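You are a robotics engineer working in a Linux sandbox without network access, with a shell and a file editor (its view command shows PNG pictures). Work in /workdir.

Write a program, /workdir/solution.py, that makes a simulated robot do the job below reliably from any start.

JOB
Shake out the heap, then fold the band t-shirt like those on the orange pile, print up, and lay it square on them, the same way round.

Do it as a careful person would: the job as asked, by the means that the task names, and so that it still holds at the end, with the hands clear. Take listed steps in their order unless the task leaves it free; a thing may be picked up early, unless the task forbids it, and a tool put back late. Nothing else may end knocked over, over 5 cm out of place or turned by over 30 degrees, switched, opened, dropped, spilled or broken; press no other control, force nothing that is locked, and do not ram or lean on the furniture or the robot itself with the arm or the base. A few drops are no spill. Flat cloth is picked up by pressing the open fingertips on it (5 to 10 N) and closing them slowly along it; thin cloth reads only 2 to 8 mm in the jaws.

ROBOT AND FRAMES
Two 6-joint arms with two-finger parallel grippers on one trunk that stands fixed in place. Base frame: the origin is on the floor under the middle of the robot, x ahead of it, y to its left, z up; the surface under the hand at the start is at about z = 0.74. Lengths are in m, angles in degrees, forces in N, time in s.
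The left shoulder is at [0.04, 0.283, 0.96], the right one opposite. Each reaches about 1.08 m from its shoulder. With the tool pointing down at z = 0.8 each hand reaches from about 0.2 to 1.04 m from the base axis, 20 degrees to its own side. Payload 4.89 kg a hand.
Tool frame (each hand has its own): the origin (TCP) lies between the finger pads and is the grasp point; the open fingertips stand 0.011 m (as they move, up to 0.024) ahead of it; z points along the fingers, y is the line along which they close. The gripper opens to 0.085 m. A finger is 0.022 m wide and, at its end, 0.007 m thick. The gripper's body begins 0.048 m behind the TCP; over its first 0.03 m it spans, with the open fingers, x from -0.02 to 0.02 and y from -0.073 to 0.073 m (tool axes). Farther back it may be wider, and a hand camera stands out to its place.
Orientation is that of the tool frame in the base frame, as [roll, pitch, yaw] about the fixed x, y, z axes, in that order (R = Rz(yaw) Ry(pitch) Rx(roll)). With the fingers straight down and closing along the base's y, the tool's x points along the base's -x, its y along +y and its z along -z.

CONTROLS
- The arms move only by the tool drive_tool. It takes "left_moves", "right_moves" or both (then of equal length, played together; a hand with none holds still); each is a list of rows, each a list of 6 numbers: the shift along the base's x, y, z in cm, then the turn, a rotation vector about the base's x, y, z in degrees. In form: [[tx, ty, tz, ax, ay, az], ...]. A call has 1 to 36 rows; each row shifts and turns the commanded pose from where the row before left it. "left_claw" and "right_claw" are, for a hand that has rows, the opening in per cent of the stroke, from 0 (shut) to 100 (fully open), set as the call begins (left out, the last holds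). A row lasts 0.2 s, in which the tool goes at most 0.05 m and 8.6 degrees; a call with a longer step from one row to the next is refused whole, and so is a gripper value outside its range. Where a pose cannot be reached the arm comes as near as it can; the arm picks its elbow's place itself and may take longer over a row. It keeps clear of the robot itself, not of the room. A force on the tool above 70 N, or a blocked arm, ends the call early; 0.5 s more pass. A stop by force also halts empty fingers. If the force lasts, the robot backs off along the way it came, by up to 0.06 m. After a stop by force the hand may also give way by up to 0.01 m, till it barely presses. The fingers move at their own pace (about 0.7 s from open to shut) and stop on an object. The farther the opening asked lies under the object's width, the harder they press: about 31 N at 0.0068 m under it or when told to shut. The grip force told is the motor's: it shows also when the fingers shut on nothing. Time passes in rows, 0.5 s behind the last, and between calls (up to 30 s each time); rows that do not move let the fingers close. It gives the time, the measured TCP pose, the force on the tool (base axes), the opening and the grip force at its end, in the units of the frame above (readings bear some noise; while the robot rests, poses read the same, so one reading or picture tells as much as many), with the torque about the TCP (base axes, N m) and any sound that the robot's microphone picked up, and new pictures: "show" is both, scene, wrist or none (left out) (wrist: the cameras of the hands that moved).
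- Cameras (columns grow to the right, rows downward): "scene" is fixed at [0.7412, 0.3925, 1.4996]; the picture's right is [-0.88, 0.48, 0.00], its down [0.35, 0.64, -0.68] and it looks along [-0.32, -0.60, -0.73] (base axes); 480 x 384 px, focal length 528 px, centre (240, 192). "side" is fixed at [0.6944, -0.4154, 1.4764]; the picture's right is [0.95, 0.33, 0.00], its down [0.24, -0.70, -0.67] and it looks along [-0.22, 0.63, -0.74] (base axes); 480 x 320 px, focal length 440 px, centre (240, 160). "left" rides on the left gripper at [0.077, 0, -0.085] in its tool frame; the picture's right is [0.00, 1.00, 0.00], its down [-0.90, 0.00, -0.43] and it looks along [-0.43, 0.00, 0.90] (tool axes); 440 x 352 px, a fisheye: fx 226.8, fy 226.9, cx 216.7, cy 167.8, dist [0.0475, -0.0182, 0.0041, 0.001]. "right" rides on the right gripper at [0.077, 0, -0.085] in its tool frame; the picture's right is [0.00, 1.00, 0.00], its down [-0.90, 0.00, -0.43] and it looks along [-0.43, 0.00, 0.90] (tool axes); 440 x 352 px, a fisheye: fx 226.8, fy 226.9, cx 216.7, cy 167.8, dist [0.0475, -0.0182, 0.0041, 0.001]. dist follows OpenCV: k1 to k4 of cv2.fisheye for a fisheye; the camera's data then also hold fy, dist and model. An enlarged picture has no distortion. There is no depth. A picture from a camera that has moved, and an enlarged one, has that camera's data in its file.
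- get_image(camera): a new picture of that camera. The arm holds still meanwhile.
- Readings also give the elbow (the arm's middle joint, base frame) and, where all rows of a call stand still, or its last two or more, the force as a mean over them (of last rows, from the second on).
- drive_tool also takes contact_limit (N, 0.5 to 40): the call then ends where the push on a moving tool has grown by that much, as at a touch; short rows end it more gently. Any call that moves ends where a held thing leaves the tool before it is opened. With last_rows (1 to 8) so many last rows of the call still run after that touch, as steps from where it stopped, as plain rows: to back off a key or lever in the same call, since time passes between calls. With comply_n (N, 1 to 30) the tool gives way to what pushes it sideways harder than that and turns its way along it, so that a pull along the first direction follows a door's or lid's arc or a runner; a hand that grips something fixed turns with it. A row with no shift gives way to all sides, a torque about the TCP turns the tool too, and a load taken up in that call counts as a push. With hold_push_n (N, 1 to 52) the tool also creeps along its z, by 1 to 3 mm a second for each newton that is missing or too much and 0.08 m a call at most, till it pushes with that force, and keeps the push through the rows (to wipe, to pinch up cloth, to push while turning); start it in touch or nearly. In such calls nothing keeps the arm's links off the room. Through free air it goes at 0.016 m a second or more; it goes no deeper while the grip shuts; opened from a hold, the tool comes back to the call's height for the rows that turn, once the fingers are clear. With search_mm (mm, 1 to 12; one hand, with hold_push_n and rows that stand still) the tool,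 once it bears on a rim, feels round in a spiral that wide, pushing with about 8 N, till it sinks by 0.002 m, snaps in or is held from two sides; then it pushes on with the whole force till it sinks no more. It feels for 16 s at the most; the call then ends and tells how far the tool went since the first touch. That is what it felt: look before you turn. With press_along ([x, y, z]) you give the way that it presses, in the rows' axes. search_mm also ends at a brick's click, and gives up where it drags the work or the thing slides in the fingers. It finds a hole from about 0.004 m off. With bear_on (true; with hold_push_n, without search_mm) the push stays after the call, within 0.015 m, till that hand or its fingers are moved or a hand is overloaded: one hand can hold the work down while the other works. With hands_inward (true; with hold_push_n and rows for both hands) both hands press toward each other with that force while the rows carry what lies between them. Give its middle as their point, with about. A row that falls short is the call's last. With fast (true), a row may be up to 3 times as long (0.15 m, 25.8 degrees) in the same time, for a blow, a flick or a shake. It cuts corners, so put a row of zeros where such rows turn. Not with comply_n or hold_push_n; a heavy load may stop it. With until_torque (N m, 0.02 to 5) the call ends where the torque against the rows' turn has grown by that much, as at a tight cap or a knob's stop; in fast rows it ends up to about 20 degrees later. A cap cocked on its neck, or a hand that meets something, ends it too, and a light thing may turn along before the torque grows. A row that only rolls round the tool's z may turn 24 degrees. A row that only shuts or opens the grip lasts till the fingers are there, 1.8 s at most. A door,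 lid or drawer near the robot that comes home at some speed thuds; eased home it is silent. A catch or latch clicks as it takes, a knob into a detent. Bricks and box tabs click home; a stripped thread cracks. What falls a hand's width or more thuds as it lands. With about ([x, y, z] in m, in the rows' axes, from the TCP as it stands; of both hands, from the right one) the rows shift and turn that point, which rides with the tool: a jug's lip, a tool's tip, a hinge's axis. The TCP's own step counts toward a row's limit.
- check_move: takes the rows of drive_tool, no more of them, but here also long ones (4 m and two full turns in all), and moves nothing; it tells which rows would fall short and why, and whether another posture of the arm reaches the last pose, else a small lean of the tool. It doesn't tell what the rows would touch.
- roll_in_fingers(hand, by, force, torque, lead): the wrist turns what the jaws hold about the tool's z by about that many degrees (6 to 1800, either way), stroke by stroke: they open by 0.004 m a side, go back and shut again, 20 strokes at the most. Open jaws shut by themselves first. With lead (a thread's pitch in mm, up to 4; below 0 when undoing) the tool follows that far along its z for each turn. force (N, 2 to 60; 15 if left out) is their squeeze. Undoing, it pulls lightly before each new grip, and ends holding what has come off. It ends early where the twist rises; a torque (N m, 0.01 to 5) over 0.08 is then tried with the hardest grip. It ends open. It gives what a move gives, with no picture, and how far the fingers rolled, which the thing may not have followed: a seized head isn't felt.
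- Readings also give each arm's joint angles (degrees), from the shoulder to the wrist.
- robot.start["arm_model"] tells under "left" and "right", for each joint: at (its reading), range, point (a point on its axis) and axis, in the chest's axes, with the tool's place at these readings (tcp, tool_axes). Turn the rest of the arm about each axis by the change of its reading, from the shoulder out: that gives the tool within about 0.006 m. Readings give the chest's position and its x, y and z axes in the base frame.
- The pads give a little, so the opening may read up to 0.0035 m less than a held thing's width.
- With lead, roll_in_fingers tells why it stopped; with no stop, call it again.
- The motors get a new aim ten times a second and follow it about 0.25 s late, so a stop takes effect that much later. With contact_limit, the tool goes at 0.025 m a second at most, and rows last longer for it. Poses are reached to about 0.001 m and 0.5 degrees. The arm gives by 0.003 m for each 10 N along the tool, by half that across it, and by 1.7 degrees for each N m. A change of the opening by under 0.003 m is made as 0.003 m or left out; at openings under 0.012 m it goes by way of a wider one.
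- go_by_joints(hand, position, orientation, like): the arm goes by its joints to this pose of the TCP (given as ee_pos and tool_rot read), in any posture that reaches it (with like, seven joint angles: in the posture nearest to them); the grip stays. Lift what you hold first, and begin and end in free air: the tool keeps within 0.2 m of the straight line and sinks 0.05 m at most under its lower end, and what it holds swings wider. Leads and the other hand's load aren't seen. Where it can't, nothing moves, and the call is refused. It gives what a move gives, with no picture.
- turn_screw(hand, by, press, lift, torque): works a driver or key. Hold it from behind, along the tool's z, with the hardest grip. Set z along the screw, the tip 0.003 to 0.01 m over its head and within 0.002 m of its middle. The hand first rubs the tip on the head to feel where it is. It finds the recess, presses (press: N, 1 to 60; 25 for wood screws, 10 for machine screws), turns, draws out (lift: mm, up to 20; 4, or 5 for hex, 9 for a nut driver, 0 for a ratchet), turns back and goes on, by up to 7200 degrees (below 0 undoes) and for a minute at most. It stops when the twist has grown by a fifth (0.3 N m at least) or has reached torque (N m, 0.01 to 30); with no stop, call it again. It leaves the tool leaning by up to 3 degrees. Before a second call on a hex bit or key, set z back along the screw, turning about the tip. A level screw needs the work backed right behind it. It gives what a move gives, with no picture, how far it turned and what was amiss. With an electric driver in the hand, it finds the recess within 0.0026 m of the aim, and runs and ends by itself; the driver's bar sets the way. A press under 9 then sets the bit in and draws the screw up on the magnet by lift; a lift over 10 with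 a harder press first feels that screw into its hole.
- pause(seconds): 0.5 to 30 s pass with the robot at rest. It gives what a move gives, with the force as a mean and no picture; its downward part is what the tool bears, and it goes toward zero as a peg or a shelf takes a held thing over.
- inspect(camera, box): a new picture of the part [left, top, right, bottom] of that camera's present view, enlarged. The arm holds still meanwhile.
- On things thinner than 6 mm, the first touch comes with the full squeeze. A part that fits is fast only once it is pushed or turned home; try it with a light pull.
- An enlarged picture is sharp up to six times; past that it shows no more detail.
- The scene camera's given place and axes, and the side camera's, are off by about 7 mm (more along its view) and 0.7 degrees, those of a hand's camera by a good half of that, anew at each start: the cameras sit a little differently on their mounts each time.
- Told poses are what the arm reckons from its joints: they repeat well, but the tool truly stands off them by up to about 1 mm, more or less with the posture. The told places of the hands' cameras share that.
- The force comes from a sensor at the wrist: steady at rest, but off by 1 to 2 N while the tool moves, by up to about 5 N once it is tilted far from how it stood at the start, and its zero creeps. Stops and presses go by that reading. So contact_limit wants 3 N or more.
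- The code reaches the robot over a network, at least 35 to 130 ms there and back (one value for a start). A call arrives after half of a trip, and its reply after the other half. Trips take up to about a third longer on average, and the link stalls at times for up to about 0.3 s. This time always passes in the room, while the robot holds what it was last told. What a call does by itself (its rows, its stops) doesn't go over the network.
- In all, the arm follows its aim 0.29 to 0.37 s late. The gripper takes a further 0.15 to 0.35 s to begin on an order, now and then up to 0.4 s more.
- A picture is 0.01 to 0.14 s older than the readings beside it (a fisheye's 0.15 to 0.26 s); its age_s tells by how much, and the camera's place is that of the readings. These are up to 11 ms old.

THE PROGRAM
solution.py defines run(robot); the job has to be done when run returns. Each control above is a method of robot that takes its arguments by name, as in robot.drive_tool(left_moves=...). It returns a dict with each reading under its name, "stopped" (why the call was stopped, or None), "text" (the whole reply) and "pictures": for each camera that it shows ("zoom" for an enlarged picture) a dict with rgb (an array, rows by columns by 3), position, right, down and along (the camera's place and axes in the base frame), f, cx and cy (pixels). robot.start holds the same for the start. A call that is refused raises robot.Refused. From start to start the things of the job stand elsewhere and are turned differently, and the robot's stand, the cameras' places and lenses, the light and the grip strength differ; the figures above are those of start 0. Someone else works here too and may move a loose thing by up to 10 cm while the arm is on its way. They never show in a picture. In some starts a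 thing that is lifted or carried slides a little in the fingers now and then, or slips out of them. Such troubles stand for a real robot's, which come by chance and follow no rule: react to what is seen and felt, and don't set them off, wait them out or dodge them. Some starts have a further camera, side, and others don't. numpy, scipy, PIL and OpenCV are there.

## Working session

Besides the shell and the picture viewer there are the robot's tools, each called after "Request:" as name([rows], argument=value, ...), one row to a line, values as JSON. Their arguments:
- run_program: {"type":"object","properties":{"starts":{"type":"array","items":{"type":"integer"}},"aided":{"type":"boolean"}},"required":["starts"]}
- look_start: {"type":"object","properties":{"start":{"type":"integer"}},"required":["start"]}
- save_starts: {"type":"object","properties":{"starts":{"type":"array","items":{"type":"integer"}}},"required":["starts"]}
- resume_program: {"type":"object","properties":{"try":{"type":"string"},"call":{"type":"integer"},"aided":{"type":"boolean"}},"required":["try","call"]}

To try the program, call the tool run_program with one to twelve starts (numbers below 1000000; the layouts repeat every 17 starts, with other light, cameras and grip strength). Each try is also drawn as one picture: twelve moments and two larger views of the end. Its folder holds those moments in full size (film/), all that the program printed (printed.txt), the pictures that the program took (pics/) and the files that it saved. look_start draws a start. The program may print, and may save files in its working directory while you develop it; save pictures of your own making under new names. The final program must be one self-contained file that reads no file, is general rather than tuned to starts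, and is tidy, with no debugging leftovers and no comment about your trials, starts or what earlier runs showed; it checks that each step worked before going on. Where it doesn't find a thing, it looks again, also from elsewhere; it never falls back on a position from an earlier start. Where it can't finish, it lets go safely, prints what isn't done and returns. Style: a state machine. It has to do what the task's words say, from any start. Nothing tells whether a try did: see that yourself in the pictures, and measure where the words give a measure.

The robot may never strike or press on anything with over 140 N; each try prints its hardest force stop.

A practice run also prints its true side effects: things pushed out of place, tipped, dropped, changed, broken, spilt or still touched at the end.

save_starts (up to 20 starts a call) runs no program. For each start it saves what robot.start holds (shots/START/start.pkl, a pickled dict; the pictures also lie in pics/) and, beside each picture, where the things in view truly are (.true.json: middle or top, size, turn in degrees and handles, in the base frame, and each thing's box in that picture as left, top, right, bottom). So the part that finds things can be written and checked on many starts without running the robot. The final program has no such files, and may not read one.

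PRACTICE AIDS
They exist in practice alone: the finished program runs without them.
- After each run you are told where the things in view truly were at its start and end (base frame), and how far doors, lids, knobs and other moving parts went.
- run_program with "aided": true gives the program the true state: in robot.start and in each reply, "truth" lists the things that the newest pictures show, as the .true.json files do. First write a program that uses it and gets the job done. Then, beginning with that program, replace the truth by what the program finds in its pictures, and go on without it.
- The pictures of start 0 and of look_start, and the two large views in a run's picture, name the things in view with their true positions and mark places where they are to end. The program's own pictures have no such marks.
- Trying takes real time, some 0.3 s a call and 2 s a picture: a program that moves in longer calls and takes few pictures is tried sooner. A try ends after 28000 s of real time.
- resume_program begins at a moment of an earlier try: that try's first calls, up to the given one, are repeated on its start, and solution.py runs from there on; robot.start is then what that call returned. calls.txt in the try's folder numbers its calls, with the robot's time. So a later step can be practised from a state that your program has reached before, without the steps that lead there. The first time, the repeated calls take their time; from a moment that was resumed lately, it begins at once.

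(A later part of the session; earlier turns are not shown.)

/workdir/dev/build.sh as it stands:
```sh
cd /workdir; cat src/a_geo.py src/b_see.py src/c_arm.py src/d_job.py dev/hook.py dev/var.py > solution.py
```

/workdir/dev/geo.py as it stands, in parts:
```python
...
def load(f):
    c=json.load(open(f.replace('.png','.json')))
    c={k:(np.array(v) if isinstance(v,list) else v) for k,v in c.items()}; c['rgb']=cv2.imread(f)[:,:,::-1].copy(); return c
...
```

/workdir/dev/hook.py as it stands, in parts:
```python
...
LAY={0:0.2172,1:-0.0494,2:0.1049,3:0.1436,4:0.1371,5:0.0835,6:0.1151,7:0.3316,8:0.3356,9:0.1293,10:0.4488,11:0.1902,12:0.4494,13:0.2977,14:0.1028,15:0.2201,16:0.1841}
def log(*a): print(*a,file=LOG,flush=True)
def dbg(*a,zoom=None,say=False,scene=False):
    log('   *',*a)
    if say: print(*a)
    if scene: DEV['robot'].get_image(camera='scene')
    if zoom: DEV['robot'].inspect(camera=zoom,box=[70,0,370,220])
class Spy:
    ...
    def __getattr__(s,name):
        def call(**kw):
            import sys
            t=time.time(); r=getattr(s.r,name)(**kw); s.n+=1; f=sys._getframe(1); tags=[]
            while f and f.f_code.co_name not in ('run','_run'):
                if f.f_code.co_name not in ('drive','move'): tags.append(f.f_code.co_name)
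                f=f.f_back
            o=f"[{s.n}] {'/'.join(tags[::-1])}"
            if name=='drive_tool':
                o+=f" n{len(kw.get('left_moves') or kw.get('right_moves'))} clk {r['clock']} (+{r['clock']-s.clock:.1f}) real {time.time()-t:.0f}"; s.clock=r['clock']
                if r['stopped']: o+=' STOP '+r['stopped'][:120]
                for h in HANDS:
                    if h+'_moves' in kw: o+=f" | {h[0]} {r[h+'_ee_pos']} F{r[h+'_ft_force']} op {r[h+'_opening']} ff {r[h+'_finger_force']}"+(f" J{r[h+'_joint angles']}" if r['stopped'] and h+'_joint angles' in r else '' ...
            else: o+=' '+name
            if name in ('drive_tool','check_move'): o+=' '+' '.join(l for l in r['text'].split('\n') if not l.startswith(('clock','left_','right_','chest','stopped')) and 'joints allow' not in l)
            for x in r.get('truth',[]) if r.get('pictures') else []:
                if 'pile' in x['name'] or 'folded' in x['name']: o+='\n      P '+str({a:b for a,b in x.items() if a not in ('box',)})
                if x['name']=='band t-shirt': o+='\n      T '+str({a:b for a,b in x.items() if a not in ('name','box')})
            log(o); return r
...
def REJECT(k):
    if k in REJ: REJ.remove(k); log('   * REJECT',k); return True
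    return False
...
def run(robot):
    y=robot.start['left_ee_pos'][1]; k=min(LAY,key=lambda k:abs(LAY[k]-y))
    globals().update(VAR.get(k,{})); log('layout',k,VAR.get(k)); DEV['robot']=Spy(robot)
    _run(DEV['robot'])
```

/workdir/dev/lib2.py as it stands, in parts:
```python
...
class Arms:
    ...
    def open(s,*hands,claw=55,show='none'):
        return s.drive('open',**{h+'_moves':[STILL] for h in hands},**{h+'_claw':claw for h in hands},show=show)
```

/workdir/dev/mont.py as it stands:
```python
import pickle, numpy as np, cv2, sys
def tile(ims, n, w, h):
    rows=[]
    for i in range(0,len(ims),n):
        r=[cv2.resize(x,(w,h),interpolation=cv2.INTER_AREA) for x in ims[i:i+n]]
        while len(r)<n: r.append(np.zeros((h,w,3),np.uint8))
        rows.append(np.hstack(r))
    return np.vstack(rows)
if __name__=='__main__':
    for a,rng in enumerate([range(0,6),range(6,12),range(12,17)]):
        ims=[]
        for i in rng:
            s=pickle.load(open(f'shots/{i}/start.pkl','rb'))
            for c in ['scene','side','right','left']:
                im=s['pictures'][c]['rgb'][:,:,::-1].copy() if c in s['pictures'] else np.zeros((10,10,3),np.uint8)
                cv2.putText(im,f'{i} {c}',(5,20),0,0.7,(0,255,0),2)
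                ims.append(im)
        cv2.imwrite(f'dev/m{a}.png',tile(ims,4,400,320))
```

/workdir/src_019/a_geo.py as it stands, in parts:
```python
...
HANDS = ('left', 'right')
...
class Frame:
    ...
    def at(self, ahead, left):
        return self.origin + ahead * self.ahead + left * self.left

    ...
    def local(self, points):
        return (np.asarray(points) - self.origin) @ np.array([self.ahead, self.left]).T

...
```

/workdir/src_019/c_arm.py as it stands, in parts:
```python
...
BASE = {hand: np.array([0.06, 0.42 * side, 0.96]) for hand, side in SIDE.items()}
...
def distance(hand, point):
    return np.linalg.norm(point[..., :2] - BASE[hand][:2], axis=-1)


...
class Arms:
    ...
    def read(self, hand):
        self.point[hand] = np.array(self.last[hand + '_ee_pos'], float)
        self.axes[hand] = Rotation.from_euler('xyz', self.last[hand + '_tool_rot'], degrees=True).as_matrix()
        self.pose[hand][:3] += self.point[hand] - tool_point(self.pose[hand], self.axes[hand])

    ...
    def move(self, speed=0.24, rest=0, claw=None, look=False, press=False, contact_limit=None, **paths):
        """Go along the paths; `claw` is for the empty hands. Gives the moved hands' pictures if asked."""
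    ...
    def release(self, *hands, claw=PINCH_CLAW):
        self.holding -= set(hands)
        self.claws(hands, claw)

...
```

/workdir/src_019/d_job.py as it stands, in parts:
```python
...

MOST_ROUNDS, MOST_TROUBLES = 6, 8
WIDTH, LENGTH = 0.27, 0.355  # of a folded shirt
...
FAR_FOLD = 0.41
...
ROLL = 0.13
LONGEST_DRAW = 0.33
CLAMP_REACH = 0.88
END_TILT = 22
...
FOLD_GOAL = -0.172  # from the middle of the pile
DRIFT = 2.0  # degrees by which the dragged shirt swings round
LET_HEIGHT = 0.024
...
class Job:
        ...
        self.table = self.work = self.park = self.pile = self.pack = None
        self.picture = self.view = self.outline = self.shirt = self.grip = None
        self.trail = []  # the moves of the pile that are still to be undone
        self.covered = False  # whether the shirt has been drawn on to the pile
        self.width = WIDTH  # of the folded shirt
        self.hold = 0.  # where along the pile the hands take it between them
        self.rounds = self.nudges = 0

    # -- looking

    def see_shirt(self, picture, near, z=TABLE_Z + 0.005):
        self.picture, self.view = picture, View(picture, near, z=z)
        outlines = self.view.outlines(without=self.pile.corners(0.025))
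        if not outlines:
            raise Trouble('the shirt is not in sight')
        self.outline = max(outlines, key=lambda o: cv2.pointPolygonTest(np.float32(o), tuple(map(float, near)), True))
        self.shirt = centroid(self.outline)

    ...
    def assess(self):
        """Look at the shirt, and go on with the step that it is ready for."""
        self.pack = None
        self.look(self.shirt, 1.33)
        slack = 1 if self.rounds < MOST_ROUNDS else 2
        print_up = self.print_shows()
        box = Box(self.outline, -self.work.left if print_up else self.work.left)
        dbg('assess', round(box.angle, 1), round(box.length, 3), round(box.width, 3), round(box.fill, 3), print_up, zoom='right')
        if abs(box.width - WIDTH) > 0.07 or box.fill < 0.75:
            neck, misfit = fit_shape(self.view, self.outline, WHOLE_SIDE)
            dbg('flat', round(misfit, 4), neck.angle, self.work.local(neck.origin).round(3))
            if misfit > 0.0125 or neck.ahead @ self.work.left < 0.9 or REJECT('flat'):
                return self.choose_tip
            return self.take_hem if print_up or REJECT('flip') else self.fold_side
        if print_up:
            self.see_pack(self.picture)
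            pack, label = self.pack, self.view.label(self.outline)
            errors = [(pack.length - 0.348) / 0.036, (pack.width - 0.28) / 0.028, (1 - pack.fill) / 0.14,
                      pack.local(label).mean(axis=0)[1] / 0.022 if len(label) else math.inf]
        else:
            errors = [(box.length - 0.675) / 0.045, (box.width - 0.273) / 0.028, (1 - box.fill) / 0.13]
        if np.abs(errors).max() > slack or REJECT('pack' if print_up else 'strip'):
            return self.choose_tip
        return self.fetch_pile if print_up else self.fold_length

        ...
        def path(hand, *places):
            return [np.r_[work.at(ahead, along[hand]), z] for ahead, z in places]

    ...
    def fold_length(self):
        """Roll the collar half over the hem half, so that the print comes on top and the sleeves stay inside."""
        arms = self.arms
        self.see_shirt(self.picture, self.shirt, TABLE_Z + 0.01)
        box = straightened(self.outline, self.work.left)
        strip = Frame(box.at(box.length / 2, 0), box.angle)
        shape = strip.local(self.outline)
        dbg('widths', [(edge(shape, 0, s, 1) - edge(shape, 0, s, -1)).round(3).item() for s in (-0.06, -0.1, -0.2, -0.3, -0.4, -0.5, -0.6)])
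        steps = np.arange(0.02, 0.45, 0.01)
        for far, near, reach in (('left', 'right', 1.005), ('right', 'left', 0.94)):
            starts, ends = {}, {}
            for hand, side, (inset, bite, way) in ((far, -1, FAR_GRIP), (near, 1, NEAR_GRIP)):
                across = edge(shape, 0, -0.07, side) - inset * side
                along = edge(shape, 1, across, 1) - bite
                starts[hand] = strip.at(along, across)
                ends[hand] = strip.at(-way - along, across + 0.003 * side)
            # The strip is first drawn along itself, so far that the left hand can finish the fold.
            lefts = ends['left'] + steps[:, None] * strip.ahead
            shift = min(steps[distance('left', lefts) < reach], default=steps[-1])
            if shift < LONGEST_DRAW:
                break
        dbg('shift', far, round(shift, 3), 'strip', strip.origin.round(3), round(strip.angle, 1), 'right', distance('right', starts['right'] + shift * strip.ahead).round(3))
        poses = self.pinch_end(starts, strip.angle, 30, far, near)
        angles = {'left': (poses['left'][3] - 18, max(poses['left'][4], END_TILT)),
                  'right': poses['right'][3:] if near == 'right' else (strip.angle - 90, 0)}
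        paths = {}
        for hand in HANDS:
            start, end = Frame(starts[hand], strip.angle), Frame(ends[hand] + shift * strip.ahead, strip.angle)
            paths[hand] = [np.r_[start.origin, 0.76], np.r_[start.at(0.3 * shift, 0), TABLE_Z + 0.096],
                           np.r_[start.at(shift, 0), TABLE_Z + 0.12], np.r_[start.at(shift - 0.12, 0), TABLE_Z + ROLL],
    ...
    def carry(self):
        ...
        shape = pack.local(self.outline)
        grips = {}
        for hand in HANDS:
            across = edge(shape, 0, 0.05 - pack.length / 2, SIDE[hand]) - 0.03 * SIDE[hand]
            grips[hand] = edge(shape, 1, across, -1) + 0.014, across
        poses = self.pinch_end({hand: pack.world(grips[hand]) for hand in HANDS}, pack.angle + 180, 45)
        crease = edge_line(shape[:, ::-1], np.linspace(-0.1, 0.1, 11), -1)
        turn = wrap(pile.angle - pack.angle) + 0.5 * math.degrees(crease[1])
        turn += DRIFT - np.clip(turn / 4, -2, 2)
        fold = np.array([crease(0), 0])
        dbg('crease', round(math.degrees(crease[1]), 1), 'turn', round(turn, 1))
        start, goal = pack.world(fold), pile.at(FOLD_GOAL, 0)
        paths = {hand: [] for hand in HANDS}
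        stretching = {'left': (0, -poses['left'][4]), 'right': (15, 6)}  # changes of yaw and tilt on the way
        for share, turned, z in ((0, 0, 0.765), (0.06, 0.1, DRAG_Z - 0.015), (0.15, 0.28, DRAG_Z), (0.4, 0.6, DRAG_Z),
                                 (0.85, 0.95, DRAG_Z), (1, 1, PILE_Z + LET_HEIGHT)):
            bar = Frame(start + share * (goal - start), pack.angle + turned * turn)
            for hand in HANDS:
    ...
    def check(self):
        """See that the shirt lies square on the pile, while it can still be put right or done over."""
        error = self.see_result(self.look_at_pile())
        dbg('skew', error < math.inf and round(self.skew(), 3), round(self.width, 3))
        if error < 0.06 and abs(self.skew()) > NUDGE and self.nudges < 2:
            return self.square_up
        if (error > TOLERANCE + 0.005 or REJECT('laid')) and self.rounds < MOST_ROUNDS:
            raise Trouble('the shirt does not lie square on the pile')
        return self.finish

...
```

View /tmp/a.png

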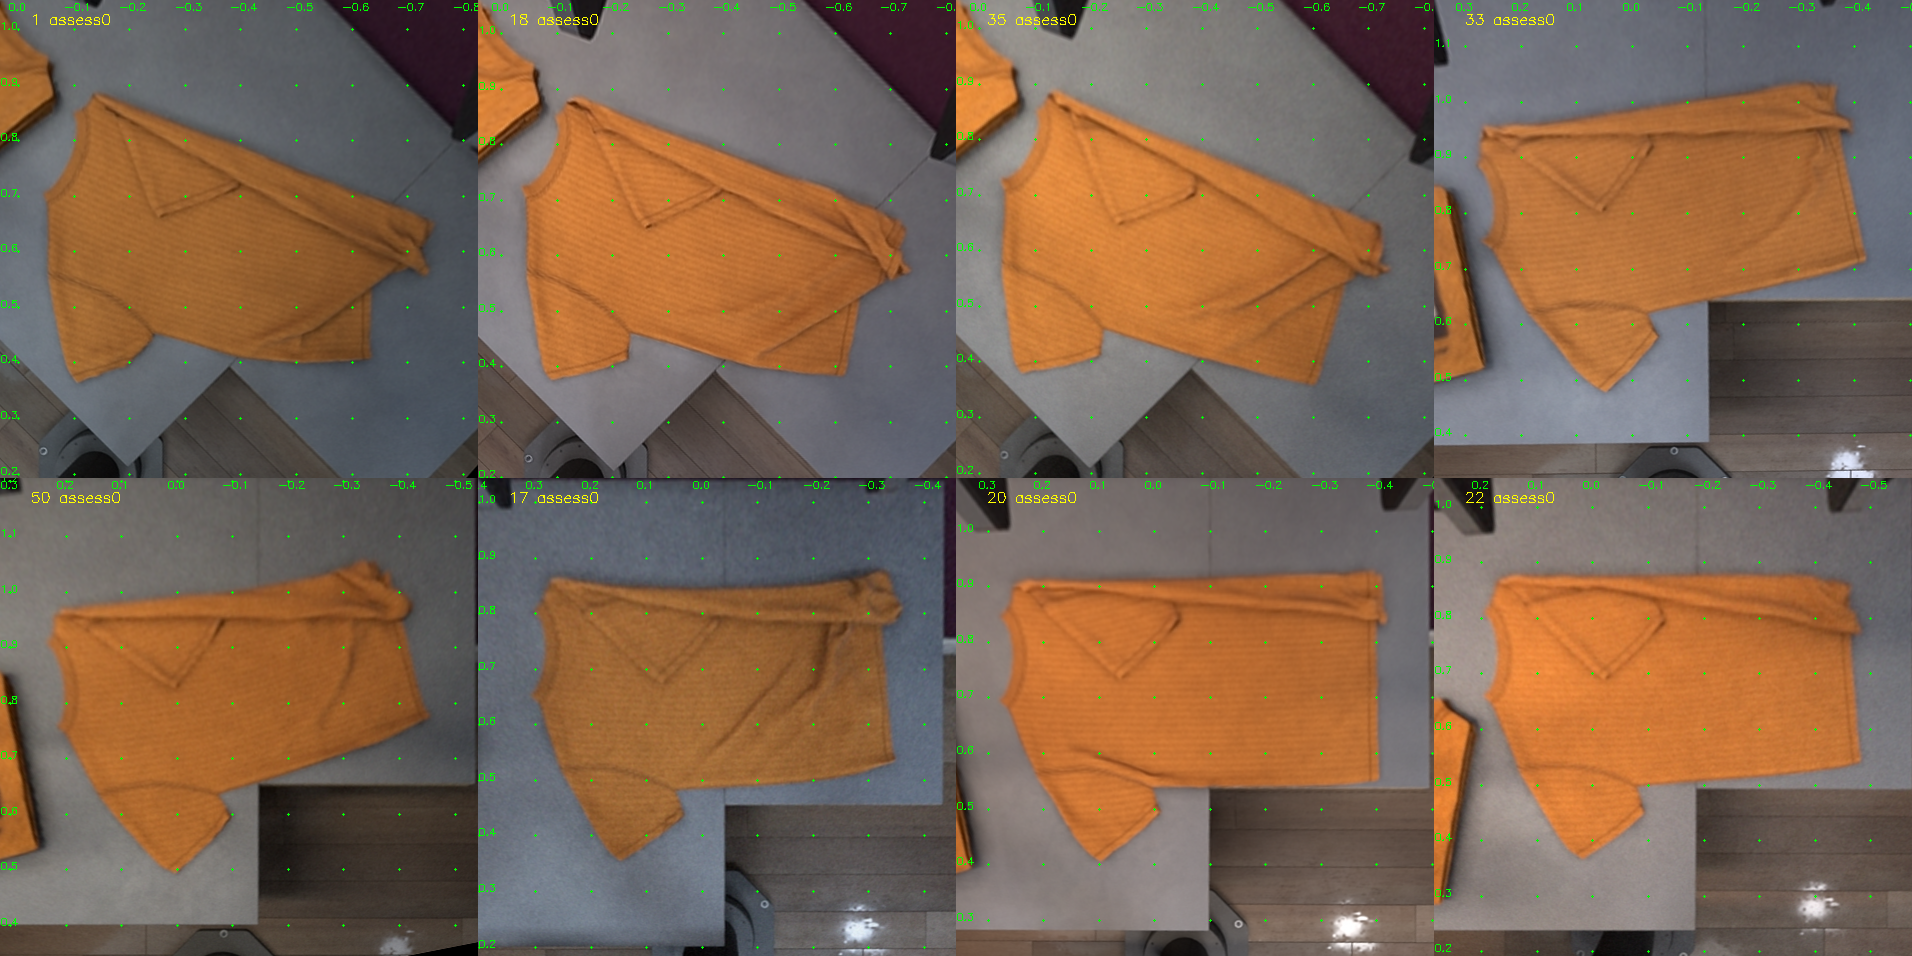

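```bash
cd /workdir; sed -n '/def shake/,/def fold_side/p' src_018/d_job.py; for r in 017 018; do grep -h "\* flat" runs/${r}_start*/log.txt | awk '{printf "%s ",$3}'; echo; done; python dev/z3.py /tmp/a.png 4 018 0 0.43 0.0018 0 4 13 15 2 10 12 6; cat dev/d1.py
```

```text
    def shake(self):
        """Hold the shirt by a shoulder and the hem, shake it and lay it print down with that side folded in."""
        arms, work = self.arms, self.work
        arms.pinch({'left': pinch_pose('left', *self.grip)}, self.view, self.shirt)
        half = min(arms.span(), 0.57) / 2
        high = {'left': 1.29, 'right': 1.37}
        arms.move(0.4, **{hand: [np.r_[arms.pose[hand][:2], 0.96],
                                 work.pose(0.05, SIDE[hand] * half, high[hand], -90 * SIDE[hand])] for hand in HANDS})
        along = dict(zip(HANDS, self.tauten(work, 0.65)))

        def path(hand, *places):
            return [np.r_[work.at(ahead, along[hand]), z] for ahead, z in places]

        arms.move(0.65, rest=2,
                  **{hand: path(hand, *((ahead, high[hand]) for ahead in (0.15, 0, 0.15, 0, -0.19))) for hand in HANDS})
        far = FAR_FOLD
        arms.move(0.3, left=path('left', (-0.16, 1.25), (far - 0.04, 0.80), (far, 0.76), (far, 0.752)),
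                  right=path('right', (-0.16, 1.33), (far - 0.01, 0.86), (far + 0.045, 0.81), (far + 0.01, 0.825),
                             (far - 0.05, 0.80), (far - 0.08, 0.757)))
        arms.release(*HANDS)
        self.shirt = work.at(0.15, 0.03)
        return self.assess

    def fold_side(self):
0.0077 0.0218 0.0062 0.0046 0.0218 0.0123 0.0067 0.006 0.0073 0.0221 0.023 0.0226 0.0223 0.0219 0.0051 0.0219 0.0223 0.022 0.0228 0.0072 0.0055 0.0068 0.0067 0.0084 
0.0061 0.006 0.0063 0.007 0.0043 0.0053 0.0216 0.0071 0.0041 0.0034 0.0058 0.007 0.0082 0.0221 0.0052 
import sys,re,glob,ast,numpy as np,cv2
from geo import load,ortho
from mont import tile
from lib1 import LAY
run=sys.argv[1]; ims=[]
for k in map(int,sys.argv[2:]):
    L=open(f'../runs/{run}_start{k}/log.txt').read().split('\n'); fs=sorted(glob.glob(f'../runs/{run}_start{k}/pics/*_left.png')); cams=[load(f) for f in fs]; used=set()
    for i,l in enumerate(L):
        if l.startswith('   * diag'):
            j=max(j for j in range(i) if L[j].startswith('[')); p=np.array(ast.literal_eval(re.search(r'\| l (\[.*?\])',L[j])[1])); T=ast.literal_eval(L[j+1][8:])
            n=min((n for n in range(len(cams)) if n not in used and np.linalg.norm(cams[n]['position']-p)<0.13)); used.add(n); c=cams[n]
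            X,Y=LAY[k%17][1:]; cx,cy=X+0.22,Y+0.12; im=ortho(c,cx,cy,0.5,0.003,grid=0)
            for q,name in zip(T['own_corners']+[T['neck']],('h0','h1','c2','c3','n')): cv2.putText(im,name,(int((cy+0.5-q[1])/0.003)-6,int((cx+0.5-q[0])/0.003)+4),0,0.45,(255,255,0),1)
            cv2.putText(im,f'{k} '+' '.join(l.split()[2:5]),(3,14),0,0.5,(0,255,255),1); ims.append(im)
cv2.imwrite('/tmp/a.png',tile(ims,5,334,334))
```

View /tmp/a.png

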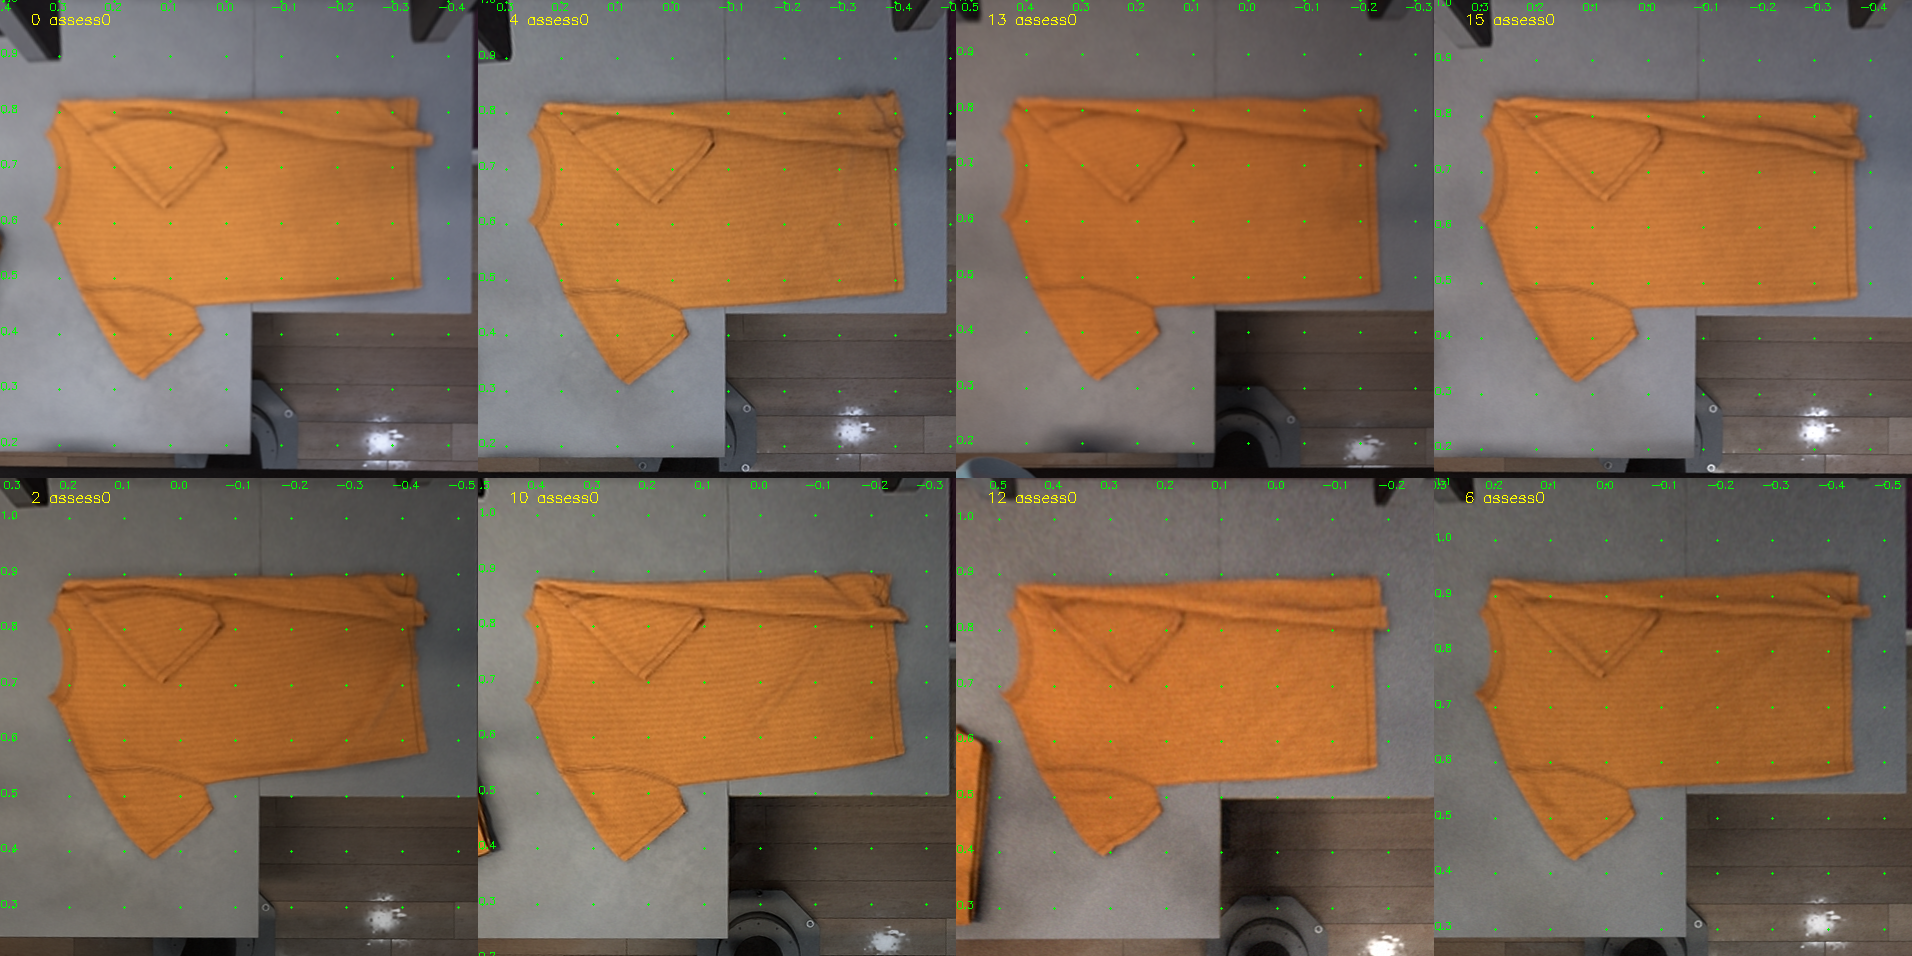

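```bash
cd /workdir/dev; python d1.py 019 16 33 50 18 1 35 22 23; grep -E "^\[|^\s+\*" ../runs/019_start16/log.txt | sed -n 1,32p | cut -c1-240 | sed 's/real [0-9]*//'
```

```text
[1] survey n5 clk 1.7 (+1.7)  | l [0.5154, 0.5, 1.3227] F[0.0, -0.2, 0.1] op 0.0853 ff 0.0 | r [0.6252, -0.1507, 1.3227] F[-0.3, -1.3, 0.8] op 0.0853 ff 0.0 
[2] survey/look n4 clk 4.0 (+2.3)  | l [0.6545, 0.4125, 1.193] F[0.2, 0.1, 0.4] op 0.0853 ff 0.0 | r [0.6986, -0.2024, 1.3238] F[0.4, -0.1, 0.8] op 0.0853 ff 0.1 
   * pile [0.668 0.415] 11.5 (array([0.672, 0.413]), 11.7, np.float64(0.354), np.float64(0.281))
   * lane [-0.08  0.04] 0.09 210
[3] lift n5 clk 6.6 (+2.6)  | r [0.4525, -0.619, 1.1431] F[-0.3, -1.0, 1.0] op 0.0853 ff 0.0 
[4] lift/pinch n6 clk 8.6 (+2.0)  | l [0.723, -0.099, 0.833] F[-0.1, 0.3, 0.2] op 0.0473 ff 0.2 
   * changed 0.0
[5] lift/pinch n4 clk 10.4 (+1.8)  | l [0.7235, -0.098, 0.7661] F[-0.9, 1.1, 5.0] op 0.0476 ff 0.9 
[6] lift/pinch/claws n1 clk 13.8 (+3.4)  | l [0.7245, -0.0989, 0.7688] F[-1.2, -1.2, 9.0] op 0.0075 ff 24.5 
[7] lift n10 clk 16.6 (+2.8)  | l [0.6788, -0.0902, 1.5705] F[0.3, 0.0, -4.3] op 0.0068 ff 23.6 
[8] lift n12 clk 19.7 (+3.1)  | l [0.6796, -0.09, 1.5706] F[0.5, 0.2, -4.0] op 0.0068 ff 22.9 
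[9] lift n11 clk 23.5 (+3.8)  | l [0.8628, 0.4956, 1.1769] F[-0.3, 0.0, -1.2] op 0.0068 ff 21.8 | r [0.7049, -0.0818, 1.1448] F[0.4, 0.0, 0.7] op 0.0853 ff 0.1 
[10] take_tail/pinch n4 clk 25.1 (+1.6)  | r [0.8123, 0.1413, 0.8353] F[-0.7, 0.1, 0.3] op 0.0473 ff 0.0 
   * changed 0.0
[11] take_tail/pinch n4 clk 27.5 (+2.4)  | r [0.8149, 0.1439, 0.7655] F[-0.5, -1.2, 0.6] op 0.0473 ff 0.2 
[12] take_tail/pinch/claws n1 clk 30.1 (+2.6)  | r [0.8158, 0.1442, 0.7677] F[0.5, -1.4, 4.8] op 0.006 ff 25.7 
   * spread [0.02 0.1 ]
[13] take_tail n10 clk 33.6 (+3.5)  | l [0.6404, 0.2615, 1.3034] F[0.3, -0.5, -0.9] op 0.0065 ff 22.1 | r [0.7312, -0.3208, 1.3047] F[-1.1, -0.5, 0.1] op 0.0057 ff 25.5 
[14] take_tail/tauten n3 clk 35.9 (+2.3)  STOP stopped in row 1 (left hand): the force on the tool changed by as much as was asked; the commanded pose now lies on the  | l [0.6352, 0.2919, 1.3026] F[0.5, -3.1, -0.7] op 0.0065 ff 21.6
[15] take_tail n11 clk 39.6 (+3.7)  | l [0.9029, 0.2572, 0.8441] F[0.2, 0.5, -0.4] op 0.0065 ff 22.0 | r [1.0227, -0.2482, 0.8119] F[-0.7, 0.2, 0.5] op 0.0057 ff 25.8 
[16] take_tail/release/claws n1 clk 42.0 (+2.4)  | l [0.9018, 0.2556, 0.8443] F[-0.1, 0.5, -0.4] op 0.0463 ff 0.0 
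[17] find_shoulder n7 clk 44.0 (+2.0)  | l [0.7429, 0.0431, 1.1963] F[0.0, 0.4, -0.4] op 0.0853 ff 0.1 
   * diag 1 0.0104 False 159.5 [-0.469  0.243]
[18] find_shoulder/release/claws n1 clk 46.4 (+2.4)  | r [1.0228, -0.2487, 0.8117] F[-0.8, 0.5, 0.9] op 0.0473 ff 0.0 
[19] find_shoulder n2 clk 47.5 (+1.1)  | r [1.0208, -0.2493, 0.9616] F[-0.4, 0.4, 0.7] op 0.0473 ff 0.1 
   * lane [-0.08  0.04] 0.09 210
[20] lift n6 clk 50.3 (+2.8)  | r [0.4512, -0.6206, 1.1436] F[-0.2, -0.4, 0.1] op 0.0473 ff 0.0 
[21] lift/pinch n4 clk 51.9 (+1.6)  | l [0.6406, 0.1484, 0.8348] F[0.1, 0.2, -0.5] op 0.0473 ff 0.1 
   * changed 0.0
[22] lift/pinch n4 clk 53.4 (+1.5)  | l [0.6411, 0.1491, 0.7644] F[-0.8, 0.5, 3.9] op 0.0476 ff 0.6 
[23] lift/pinch/claws n1 clk 56.2 (+2.8)  | l [0.6422, 0.1493, 0.7671] F[1.0, 1.4, 8.7] op 0.0039 ff 33.4 
[24] lift n10 clk 59.1 (+2.9)  | l [0.6784, -0.0906, 1.5691] F[0.4, -0.1, -4.5] op 0.0036 ff 34.0 
```

View /tmp/a.png

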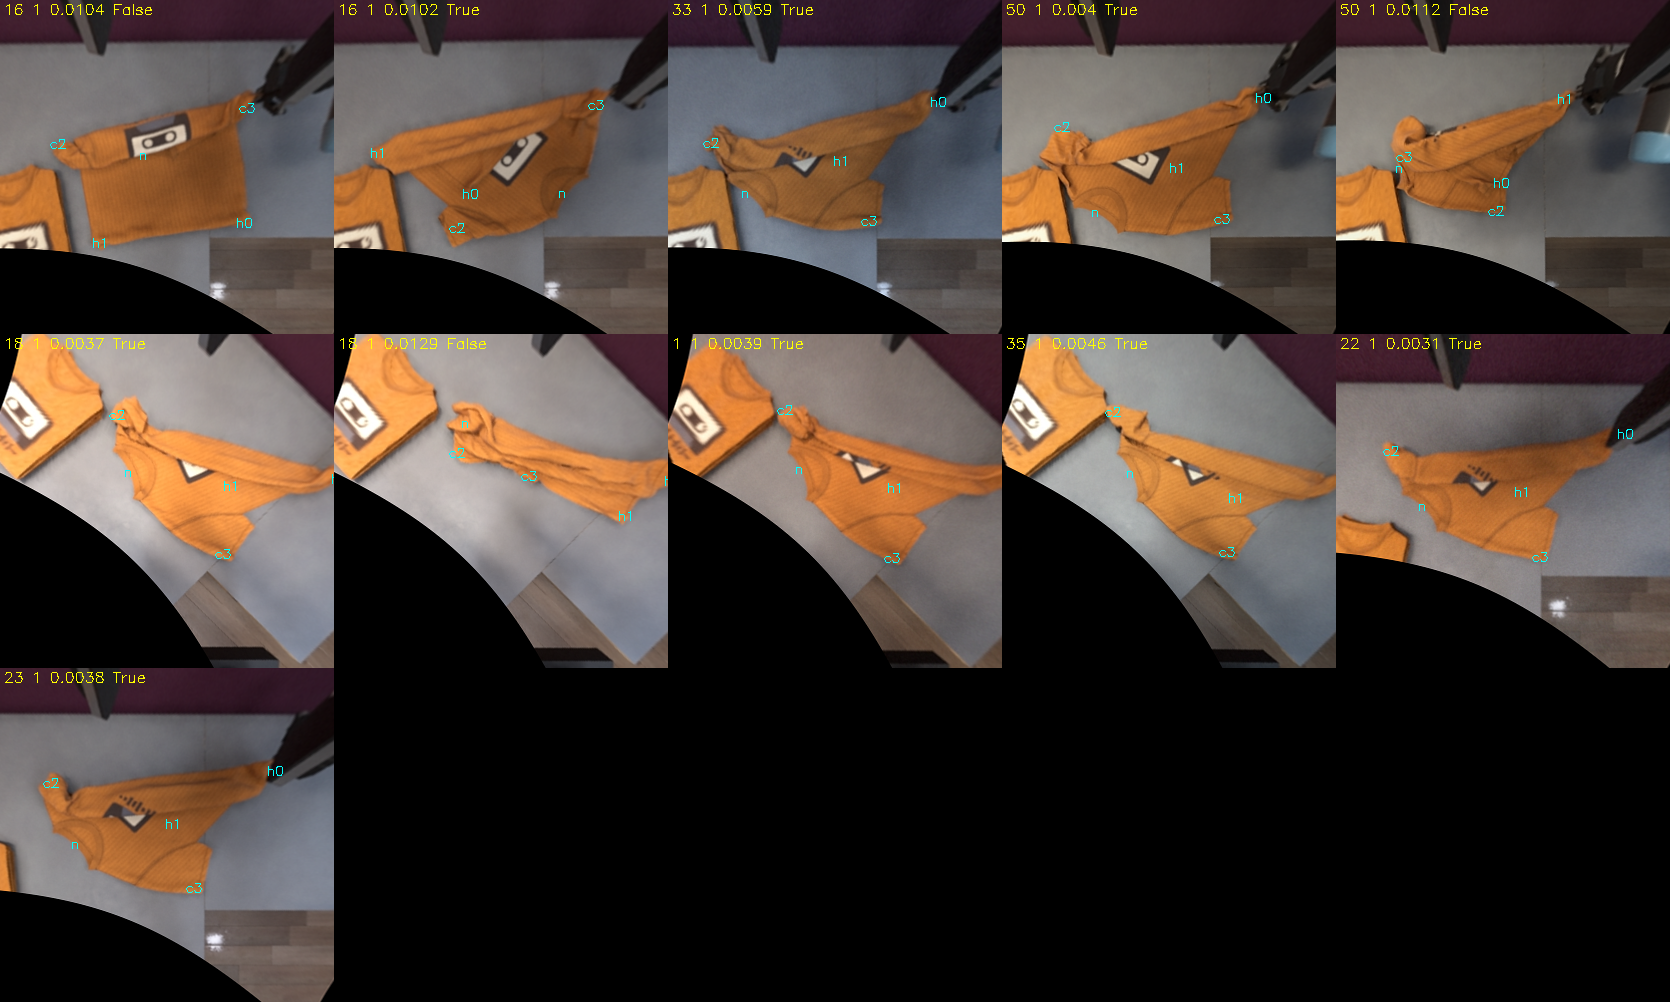

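```bash
cd /workdir; for d in runs/01[2-9]_start*; do n=$(grep -c "\* diag" $d/log.txt); if [ $n -gt 1 ]; then echo $d; grep -E "\* (diag|flat|assess|TROUBLE|REJECT)" $d/log.txt | cut -c1-90; fi; done
```

```text
runs/013_start3
   * diag -1 0.0094 False -151.5 [-0.211  0.298]
   * diag 1 0.0087 False 121.5 [-0.559  0.223]
runs/016_start3
   * diag -1 0.0091 False -151.5 [-0.203  0.311]
   * diag 1 0.0069 False 126.5 [-0.563  0.238]
   * assess 87.8 0.681 0.494 0.669 False
   * flat 0.0135 86.5 [0.335 0.362]
runs/017_start0
   * diag 1 0.003 False 133.0 [-0.548  0.26 ]
   * assess 90.3 0.67 0.496 0.74 False
   * flat 0.0077 89.5 [0.314 0.35 ]
   * assess 90.0 0.663 0.276 0.94 False
   * TROUBLE fold_length the cloth is not in the fingers
   * assess 96.9 0.432 0.275 0.794 False
   * TROUBLE take_tail the shirt did not fall open
   * assess 66.8 0.262 0.206 0.502 False
   * flat 0.0218 -39.5 [ 0.133 -0.418]
   * diag -1 0.0071 False 149.5 [-0.542  0.224]
   * diag 1 0.0036 False 127.5 [-0.607  0.25 ]
   * assess -90.0 0.675 0.507 0.767 True
   * flat 0.0062 89.0 [0.298 0.356]
   * diag 1 0.0128 False -17.0 [ 0.101 -0.263]
   * diag -1 0.0107 False 29.0 [-0.252 -0.575]
runs/017_start10
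   * diag 1 0.0026 True 134.0 [-0.564  0.251]
   * assess 91.6 0.694 0.502 0.732 False
   * flat 0.0046 93.0 [0.304 0.372]
   * assess 92.0 0.683 0.268 0.932 False
   * assess -85.4 0.351 0.286 0.926 True
   * TROUBLE check the shirt does not lie square on the pile
   * assess 119.2 0.249 0.222 0.564 False
   * flat 0.0218 -179.0 [-0.01   0.119]
   * diag 1 0.0105 False -173.5 [-0.169  0.377]
   * diag 1 0.007 False 127.5 [-0.605  0.217]
   * assess -88.5 0.681 0.467 0.732 True
   * flat 0.0123 90.0 [0.327 0.347]
   * diag 1 0.0118 False -19.0 [ 0.035 -0.032]
   * diag 1 0.0125 False 163.5 [-0.275  0.345]
   * diag 1 0.0058 False 129.0 [-0.601  0.236]
   * assess -86.7 0.692 0.513 0.752 True
   * flat 0.0067 90.5 [0.304 0.365]
runs/017_start13
   * diag 1 0.0037 True 134.5 [-0.581  0.27 ]
   * assess 91.4 0.697 0.507 0.722 False
   * flat 0.0051 94.0 [0.299 0.379]
   * assess 90.9 0.684 0.276 0.926 False
   * assess -86.4 0.353 0.297 0.921 True
   * TROUBLE check the shirt does not lie square on the pile
   * assess 113.7 0.263 0.244 0.55 False
   * flat 0.0219 69.0 [ 0.474 -0.065]
   * TROUBLE take_tail the shirt did not fall open
   * assess 74.5 0.25 0.226 0.595 False
   * flat 0.0223 28.5 [ 0.443 -0.251]
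   * TROUBLE take_tail the shirt did not fall open
   * assess 102.4 0.265 0.271 0.692 False
   * flat 0.022 -99.5 [-0.074 -0.242]
   * TROUBLE take_tail the shirt did not fall open
   * assess 71.6 0.255 0.228 0.539 False
   * flat 0.0228 -38.5 [ 0.142 -0.424]
   * TROUBLE lift the cloth was moved
   * assess 80.5 0.239 0.231 0.8 False
   * diag 1 0.0103 False -27.0 [ 0.085 -0.083]
   * diag 1 0.0089 False 121.5 [-0.603  0.323]
runs/017_start16
   * TROUBLE take_tail the cloth is out of reach
   * assess 143.1 0.24 0.214 0.771 False
   * diag 1 0.008 False 152.5 [-0.539  0.359]
   * diag -1 0.0093 False -172.5 [-0.167  0.318]
   * diag 1 0.0114 False -24.0 [-0.     0.063]
   * diag -1 0.0064 False -123.0 [-0.037  0.054]
   * diag -1 0.0074 True -123.0 [-0.055  0.046]
runs/018_start5
   * diag 1 0.0059 True 135.0 [-0.588  0.274]
   * assess 91.0 0.677 0.501 0.717 False
   * flat 0.0082 94.0 [0.305 0.381]
   * assess 90.0 0.672 0.288 0.91 False
   * assess -86.2 0.346 0.31 0.884 True
   * TROUBLE check the shirt does not lie square on the pile
   * assess 68.8 0.219 0.229 0.61 False
   * flat 0.0221 -50.5 [ 0.105 -0.41 ]
   * diag 1 0.0122 False -17.5 [-0.039  0.086]
runs/019_start16
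   * diag 1 0.0104 False 159.5 [-0.469  0.243]
   * diag 1 0.0102 True -143.5 [-0.19   0.365]
runs/019_start18
   * diag 1 0.0037 True 115.0 [-0.559  0.288]
   * assess 69.7 0.697 0.493 0.678 False
   * flat 0.0116 71.0 [0.316 0.377]
   * assess 68.2 0.679 0.302 0.87 False
   * diag 1 0.0129 False -53.0 [ 0.173 -0.162]
runs/019_start50
   * diag 1 0.004 True 154.5 [-0.518  0.263]
   * assess 99.1 0.661 0.498 0.697 False
   * flat 0.0108 106.0 [0.279 0.367]
   * assess 98.1 0.655 0.288 0.897 False
   * TROUBLE fold_length a move ended early
   * assess 98.4 0.51 0.29 0.884 False
   * diag 1 0.0112 False 6.0 [-0.016 -0.148]grep: runs/012_start13/log.txt: No such file or directory
bash: [: -gt: unary operator expected
```

```bash
cd /workdir; python - <<'E'
import re,glob
for r in ('017_start10','017_start13','019_start22','019_start1'):
    L=[(float(m[1]),float(m[2])) for m in re.finditer(r'clk ([\d.]+) \(\+[\d.]+\) real (\d+)',open(f'runs/{r}/log.txt').read())]
    t=0;o=[];nx=50
    for c,x in L:
        t+=x
        if c>nx: o.append((c,t)); nx+=50
    print(r,o,L[-1][0],t)
E
python - <<'E'
s=open('/workdir/src/d_job.py').read()
old=s[s.index("        def path(hand, *places):"):s.index("        arms.release(*HANDS)\n        self.shirt = work.at(0.15, 0.03)")]
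new='''        def path(hand, *places):
            least = work.local(BASE[hand][:2])[0] + 0.19  # keeps the cloth off the hand's own arm
            return [np.r_[work.at(max(ahead, least), along[hand]), z] for ahead, z in places]

        arms.move(0.65, rest=2,
                  **{hand: path(hand, *((ahead, high[hand]) for ahead in (0.15, 0, 0.15, 0, -0.19))) for hand in HANDS})
        far = FAR_FOLD
        arms.move(0.3, left=path('left', (-0.16, 1.25), (-0.066, 1.17), (far - 0.04, 0.80), (far, 0.76), (far, 0.752)),
                  right=path('right', (-0.16, 1.33), (-0.061, 1.247), (far - 0.01, 0.86), (far + 0.045, 0.81),
                             (far + 0.01, 0.825), (far - 0.05, 0.80), (far - 0.08, 0.757)))
'''
s=s.replace(old,new)
s=s.replace('''            if shift < LONGEST_DRAW:
                break
''','''            plans.append((distance('right', starts['right'] + shift * strip.ahead), far, near, starts, ends, shift))
        _, far, near, starts, ends, shift = min(plans)
''').replace("        steps = np.arange(0.02, 0.45, 0.01)\n","        steps, plans = np.arange(0.02, 0.45, 0.01), []\n").replace("LONGEST_DRAW = 0.33\n","")
s=s.replace("        _, far, near, starts, ends, shift = min(plans)\n","        dbg('plans', [(round(p[0], 3), round(p[-1], 2)) for p in plans])\n        _, far, near, starts, ends, shift = min(plans)\n")
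s=s.replace("        turn += DRIFT - np.clip(turn / 4, -2, 2)\n","        turn += np.interp(turn, *DRIFT)\n")
s=s.replace("DRIFT = 2.0  # degrees by which the dragged shirt swings round","DRIFT = (-8, 8, 22), (3.5, 0, 2.5)  # turns of the drawn shirt, and by how much it falls short of them")
s=s.replace("MOST_ROUNDS, MOST_TROUBLES = 6, 8","MOST_ROUNDS, MOST_TROUBLES = 11, 10")
s=s.replace("        slack = 1 if self.rounds < MOST_ROUNDS else 2\n","")
s=s.replace('''            if misfit > 0.0125 or neck.ahead @ self.work.left < 0.9 or REJECT('flat'):
                return self.choose_tip
            return self.take_hem if print_up or REJECT('flip') else self.fold_side
''','''            if misfit > 0.016 or box.width < 0.44 or neck.ahead @ self.work.left < 0.9 or REJECT('flat'):
                return self.choose_tip
            rumpled = misfit > 0.0115 and self.may_start_over()
            return self.take_hem if print_up or rumpled or REJECT('flip') else self.fold_side
''')
s=s.replace("if np.abs(errors).max() > slack or","if np.abs(errors).max() > (1 if self.may_start_over() else 2) or")
s=s.replace("REJECT('laid')) and self.rounds < MOST_ROUNDS:","REJECT('laid')) and self.may_start_over():")
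s=s.replace('''    # -- looking
''','''    def may_start_over(self):
        return self.rounds <= MOST_ROUNDS - 4

    # -- looking
''')
open('/workdir/src/d_job.py','w').write(s)
h=open('/workdir/dev/hook.py').read()
h=h.replace("    y=robot.start['left_ee_pos'][1]; k=min(LAY,key=lambda k:abs(LAY[k]-y))\n","    c=[t['centre'] for t in robot.start.get('truth',[]) if t['name']=='band t-shirt']\n    k=min(HEAP,key=lambda k:math.dist(HEAP[k],c[0][:2])) if c else -1\n")
import json,glob,pickle
H={}
for k in range(17):
    for f in sorted(glob.glob(f'/workdir/shots/{k}/pics/*.true.json')):
        d=json.load(open(f)); d=d if isinstance(d,list) else d.get('things',d)
        for t in d:
            if t['name']=='band t-shirt': H[k]=t['centre'][:2]
print(H)
import re
h=re.sub(r"LAY=\{.*\}\n",f"HEAP={H}\n",h)
open('/workdir/dev/hook.py','w').write(h)
E
```

```text
017_start10 [(52.7, 1677.0), (103.1, 2474.0), (150.9, 2765.0), (202.2, 3197.0), (251.6, 3379.0), (300.4, 3891.0), (350.9, 4318.0), (402.4, 4688.0), (455.0, 5212.0), (501.9, 5845.0), (553.0, 6385.0)] 564.7 6398.0
017_start13 [(50.6, 1732.0), (102.0, 2562.0), (152.2, 2675.0), (202.0, 3381.0), (250.7, 3503.0), (302.5, 4132.0), (351.6, 4529.0), (400.2, 4860.0), (453.0, 5326.0)] 460.1 5334.0
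019_start22 [(50.6, 967.0), (106.5, 1841.0), (151.9, 1966.0), (202.2, 2759.0)] 236.4 2889.0
019_start1 [(51.8, 984.0), (103.2, 1614.0)] 119.1 1633.0
{0: [0.707, -0.049], 1: [0.528, -0.536], 2: [0.713, -0.058], 3: [0.765, -0.018], 4: [0.692, -0.106], 5: [0.719, -0.175], 6: [0.741, -0.156], 7: [0.706, 0.147], 8: [0.696, 0.008], 9: [0.705, -0.084], 10: [0.727, 0.054], 11: [0.778, 0.04], 12: [0.727, 0.117], 13: [0.681, 0.043], 14: [0.68, -0.201], 15: [0.693, -0.076], 16: [0.825, -0.162]}
```

```bash
cd /workdir; cat > dev/var.py <<'E'
VAR={k:{'MOST_ROUNDS':2} for k in range(17)}
E
sh dev/build.sh; cd dev; for k in 0 1 2 3 4 5 6 7 8 9 10 11 12 13 14 15 16; do python mock2.py $k 2>&1 | grep -E "GAP -|GAP 0.0[01]|LOW|FAR|TROUBLE|Error|Not|shift (left|right)" | cut -c1-120; grep "plans" log.txt | sed 's/np.float64//g'; done
```

```text
    * shift left 0.05 strip [0.582 0.326] 93.7 right 0.862
   * plans [((0.862), (0.05)), ((0.979), (0.02))]
    * shift right 0.19 strip [ 0.68 -0.03] 70.2 right 0.928
    [43] fold_length/withdraw n3 clk 8 ... ff 0 GAP 0.018 (4, 0)
    [58] fetch_pile/move_pile/swing_pi ... ff 0 GAP 0.018 (0, 4)
    [78] finish/return_pile/swing_pile ... ff 0 GAP 0.014 (0, 4)
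   * plans [((0.993), (0.39)), ((0.928), (0.19))]
    * shift left 0.19 strip [0.641 0.23 ] 93.9 right 0.921
   * plans [((0.921), (0.19)), ((0.995), (0.09))]
    * shift left 0.21 strip [0.693 0.278] 94.5 right 1.003
   * plans [((1.003), (0.21)), ((1.059), (0.08))]
    * shift left 0.09 strip [0.581 0.276] 93.9 right 0.852
   * plans [((0.852), (0.09)), ((0.94), (0.02))]
    * shift left 0.24 strip [0.641 0.187] 94.1 right 0.924
   * plans [((0.924), (0.24)), ((0.992), (0.13))]
    * shift left 0.25 strip [0.691 0.231] 94.3 right 0.997
   * plans [((0.997), (0.25)), ((1.056), (0.13))]
    * shift left 0.02 strip [0.594 0.422] 93.7 right 0.924
   * plans [((0.924), (0.02)), ((1.059), (0.02))]
    * shift left 0.05 strip [0.641 0.376] 94.0 right 0.932
   * plans [((0.932), (0.05)), ((1.052), (0.02))]
    * shift left 0.1 strip [0.593 0.283] 94.1 right 0.868
   * plans [((0.868), (0.1)), ((0.954), (0.02))]
    * shift left 0.02 strip [0.649 0.435] 94.1 right 0.963
   * plans [((0.963), (0.02)), ((1.104), (0.02))]
    * shift left 0.16 strip [0.691 0.326] 94.3 right 1.004
   * plans [((1.004), (0.16)), ((1.065), (0.04))]
    * shift left 0.02 strip [0.641 0.474] 94.0 right 0.992
   * plans [((0.992), (0.02)), ((1.129), (0.02))]
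    * shift left 0.02 strip [0.593 0.436] 94.1 right 0.937
   * plans [((0.937), (0.02)), ((1.068), (0.02))]
    * shift left 0.24 strip [0.641 0.186] 94.2 right 0.924
   * plans [((0.924), (0.24)), ((0.998), (0.14))]
    * shift left 0.1 strip [0.593 0.282] 94.1 right 0.867
   * plans [((0.867), (0.1)), ((0.954), (0.02))]
    * shift left 0.29 strip [0.712 0.25 ] 99.4 right 1.033
   * plans [((1.033), (0.29)), ((1.105), (0.16))]
```

```bash
cd /workdir; rm -rf src_020; cp -r src src_020
```

```text
(no output)
```

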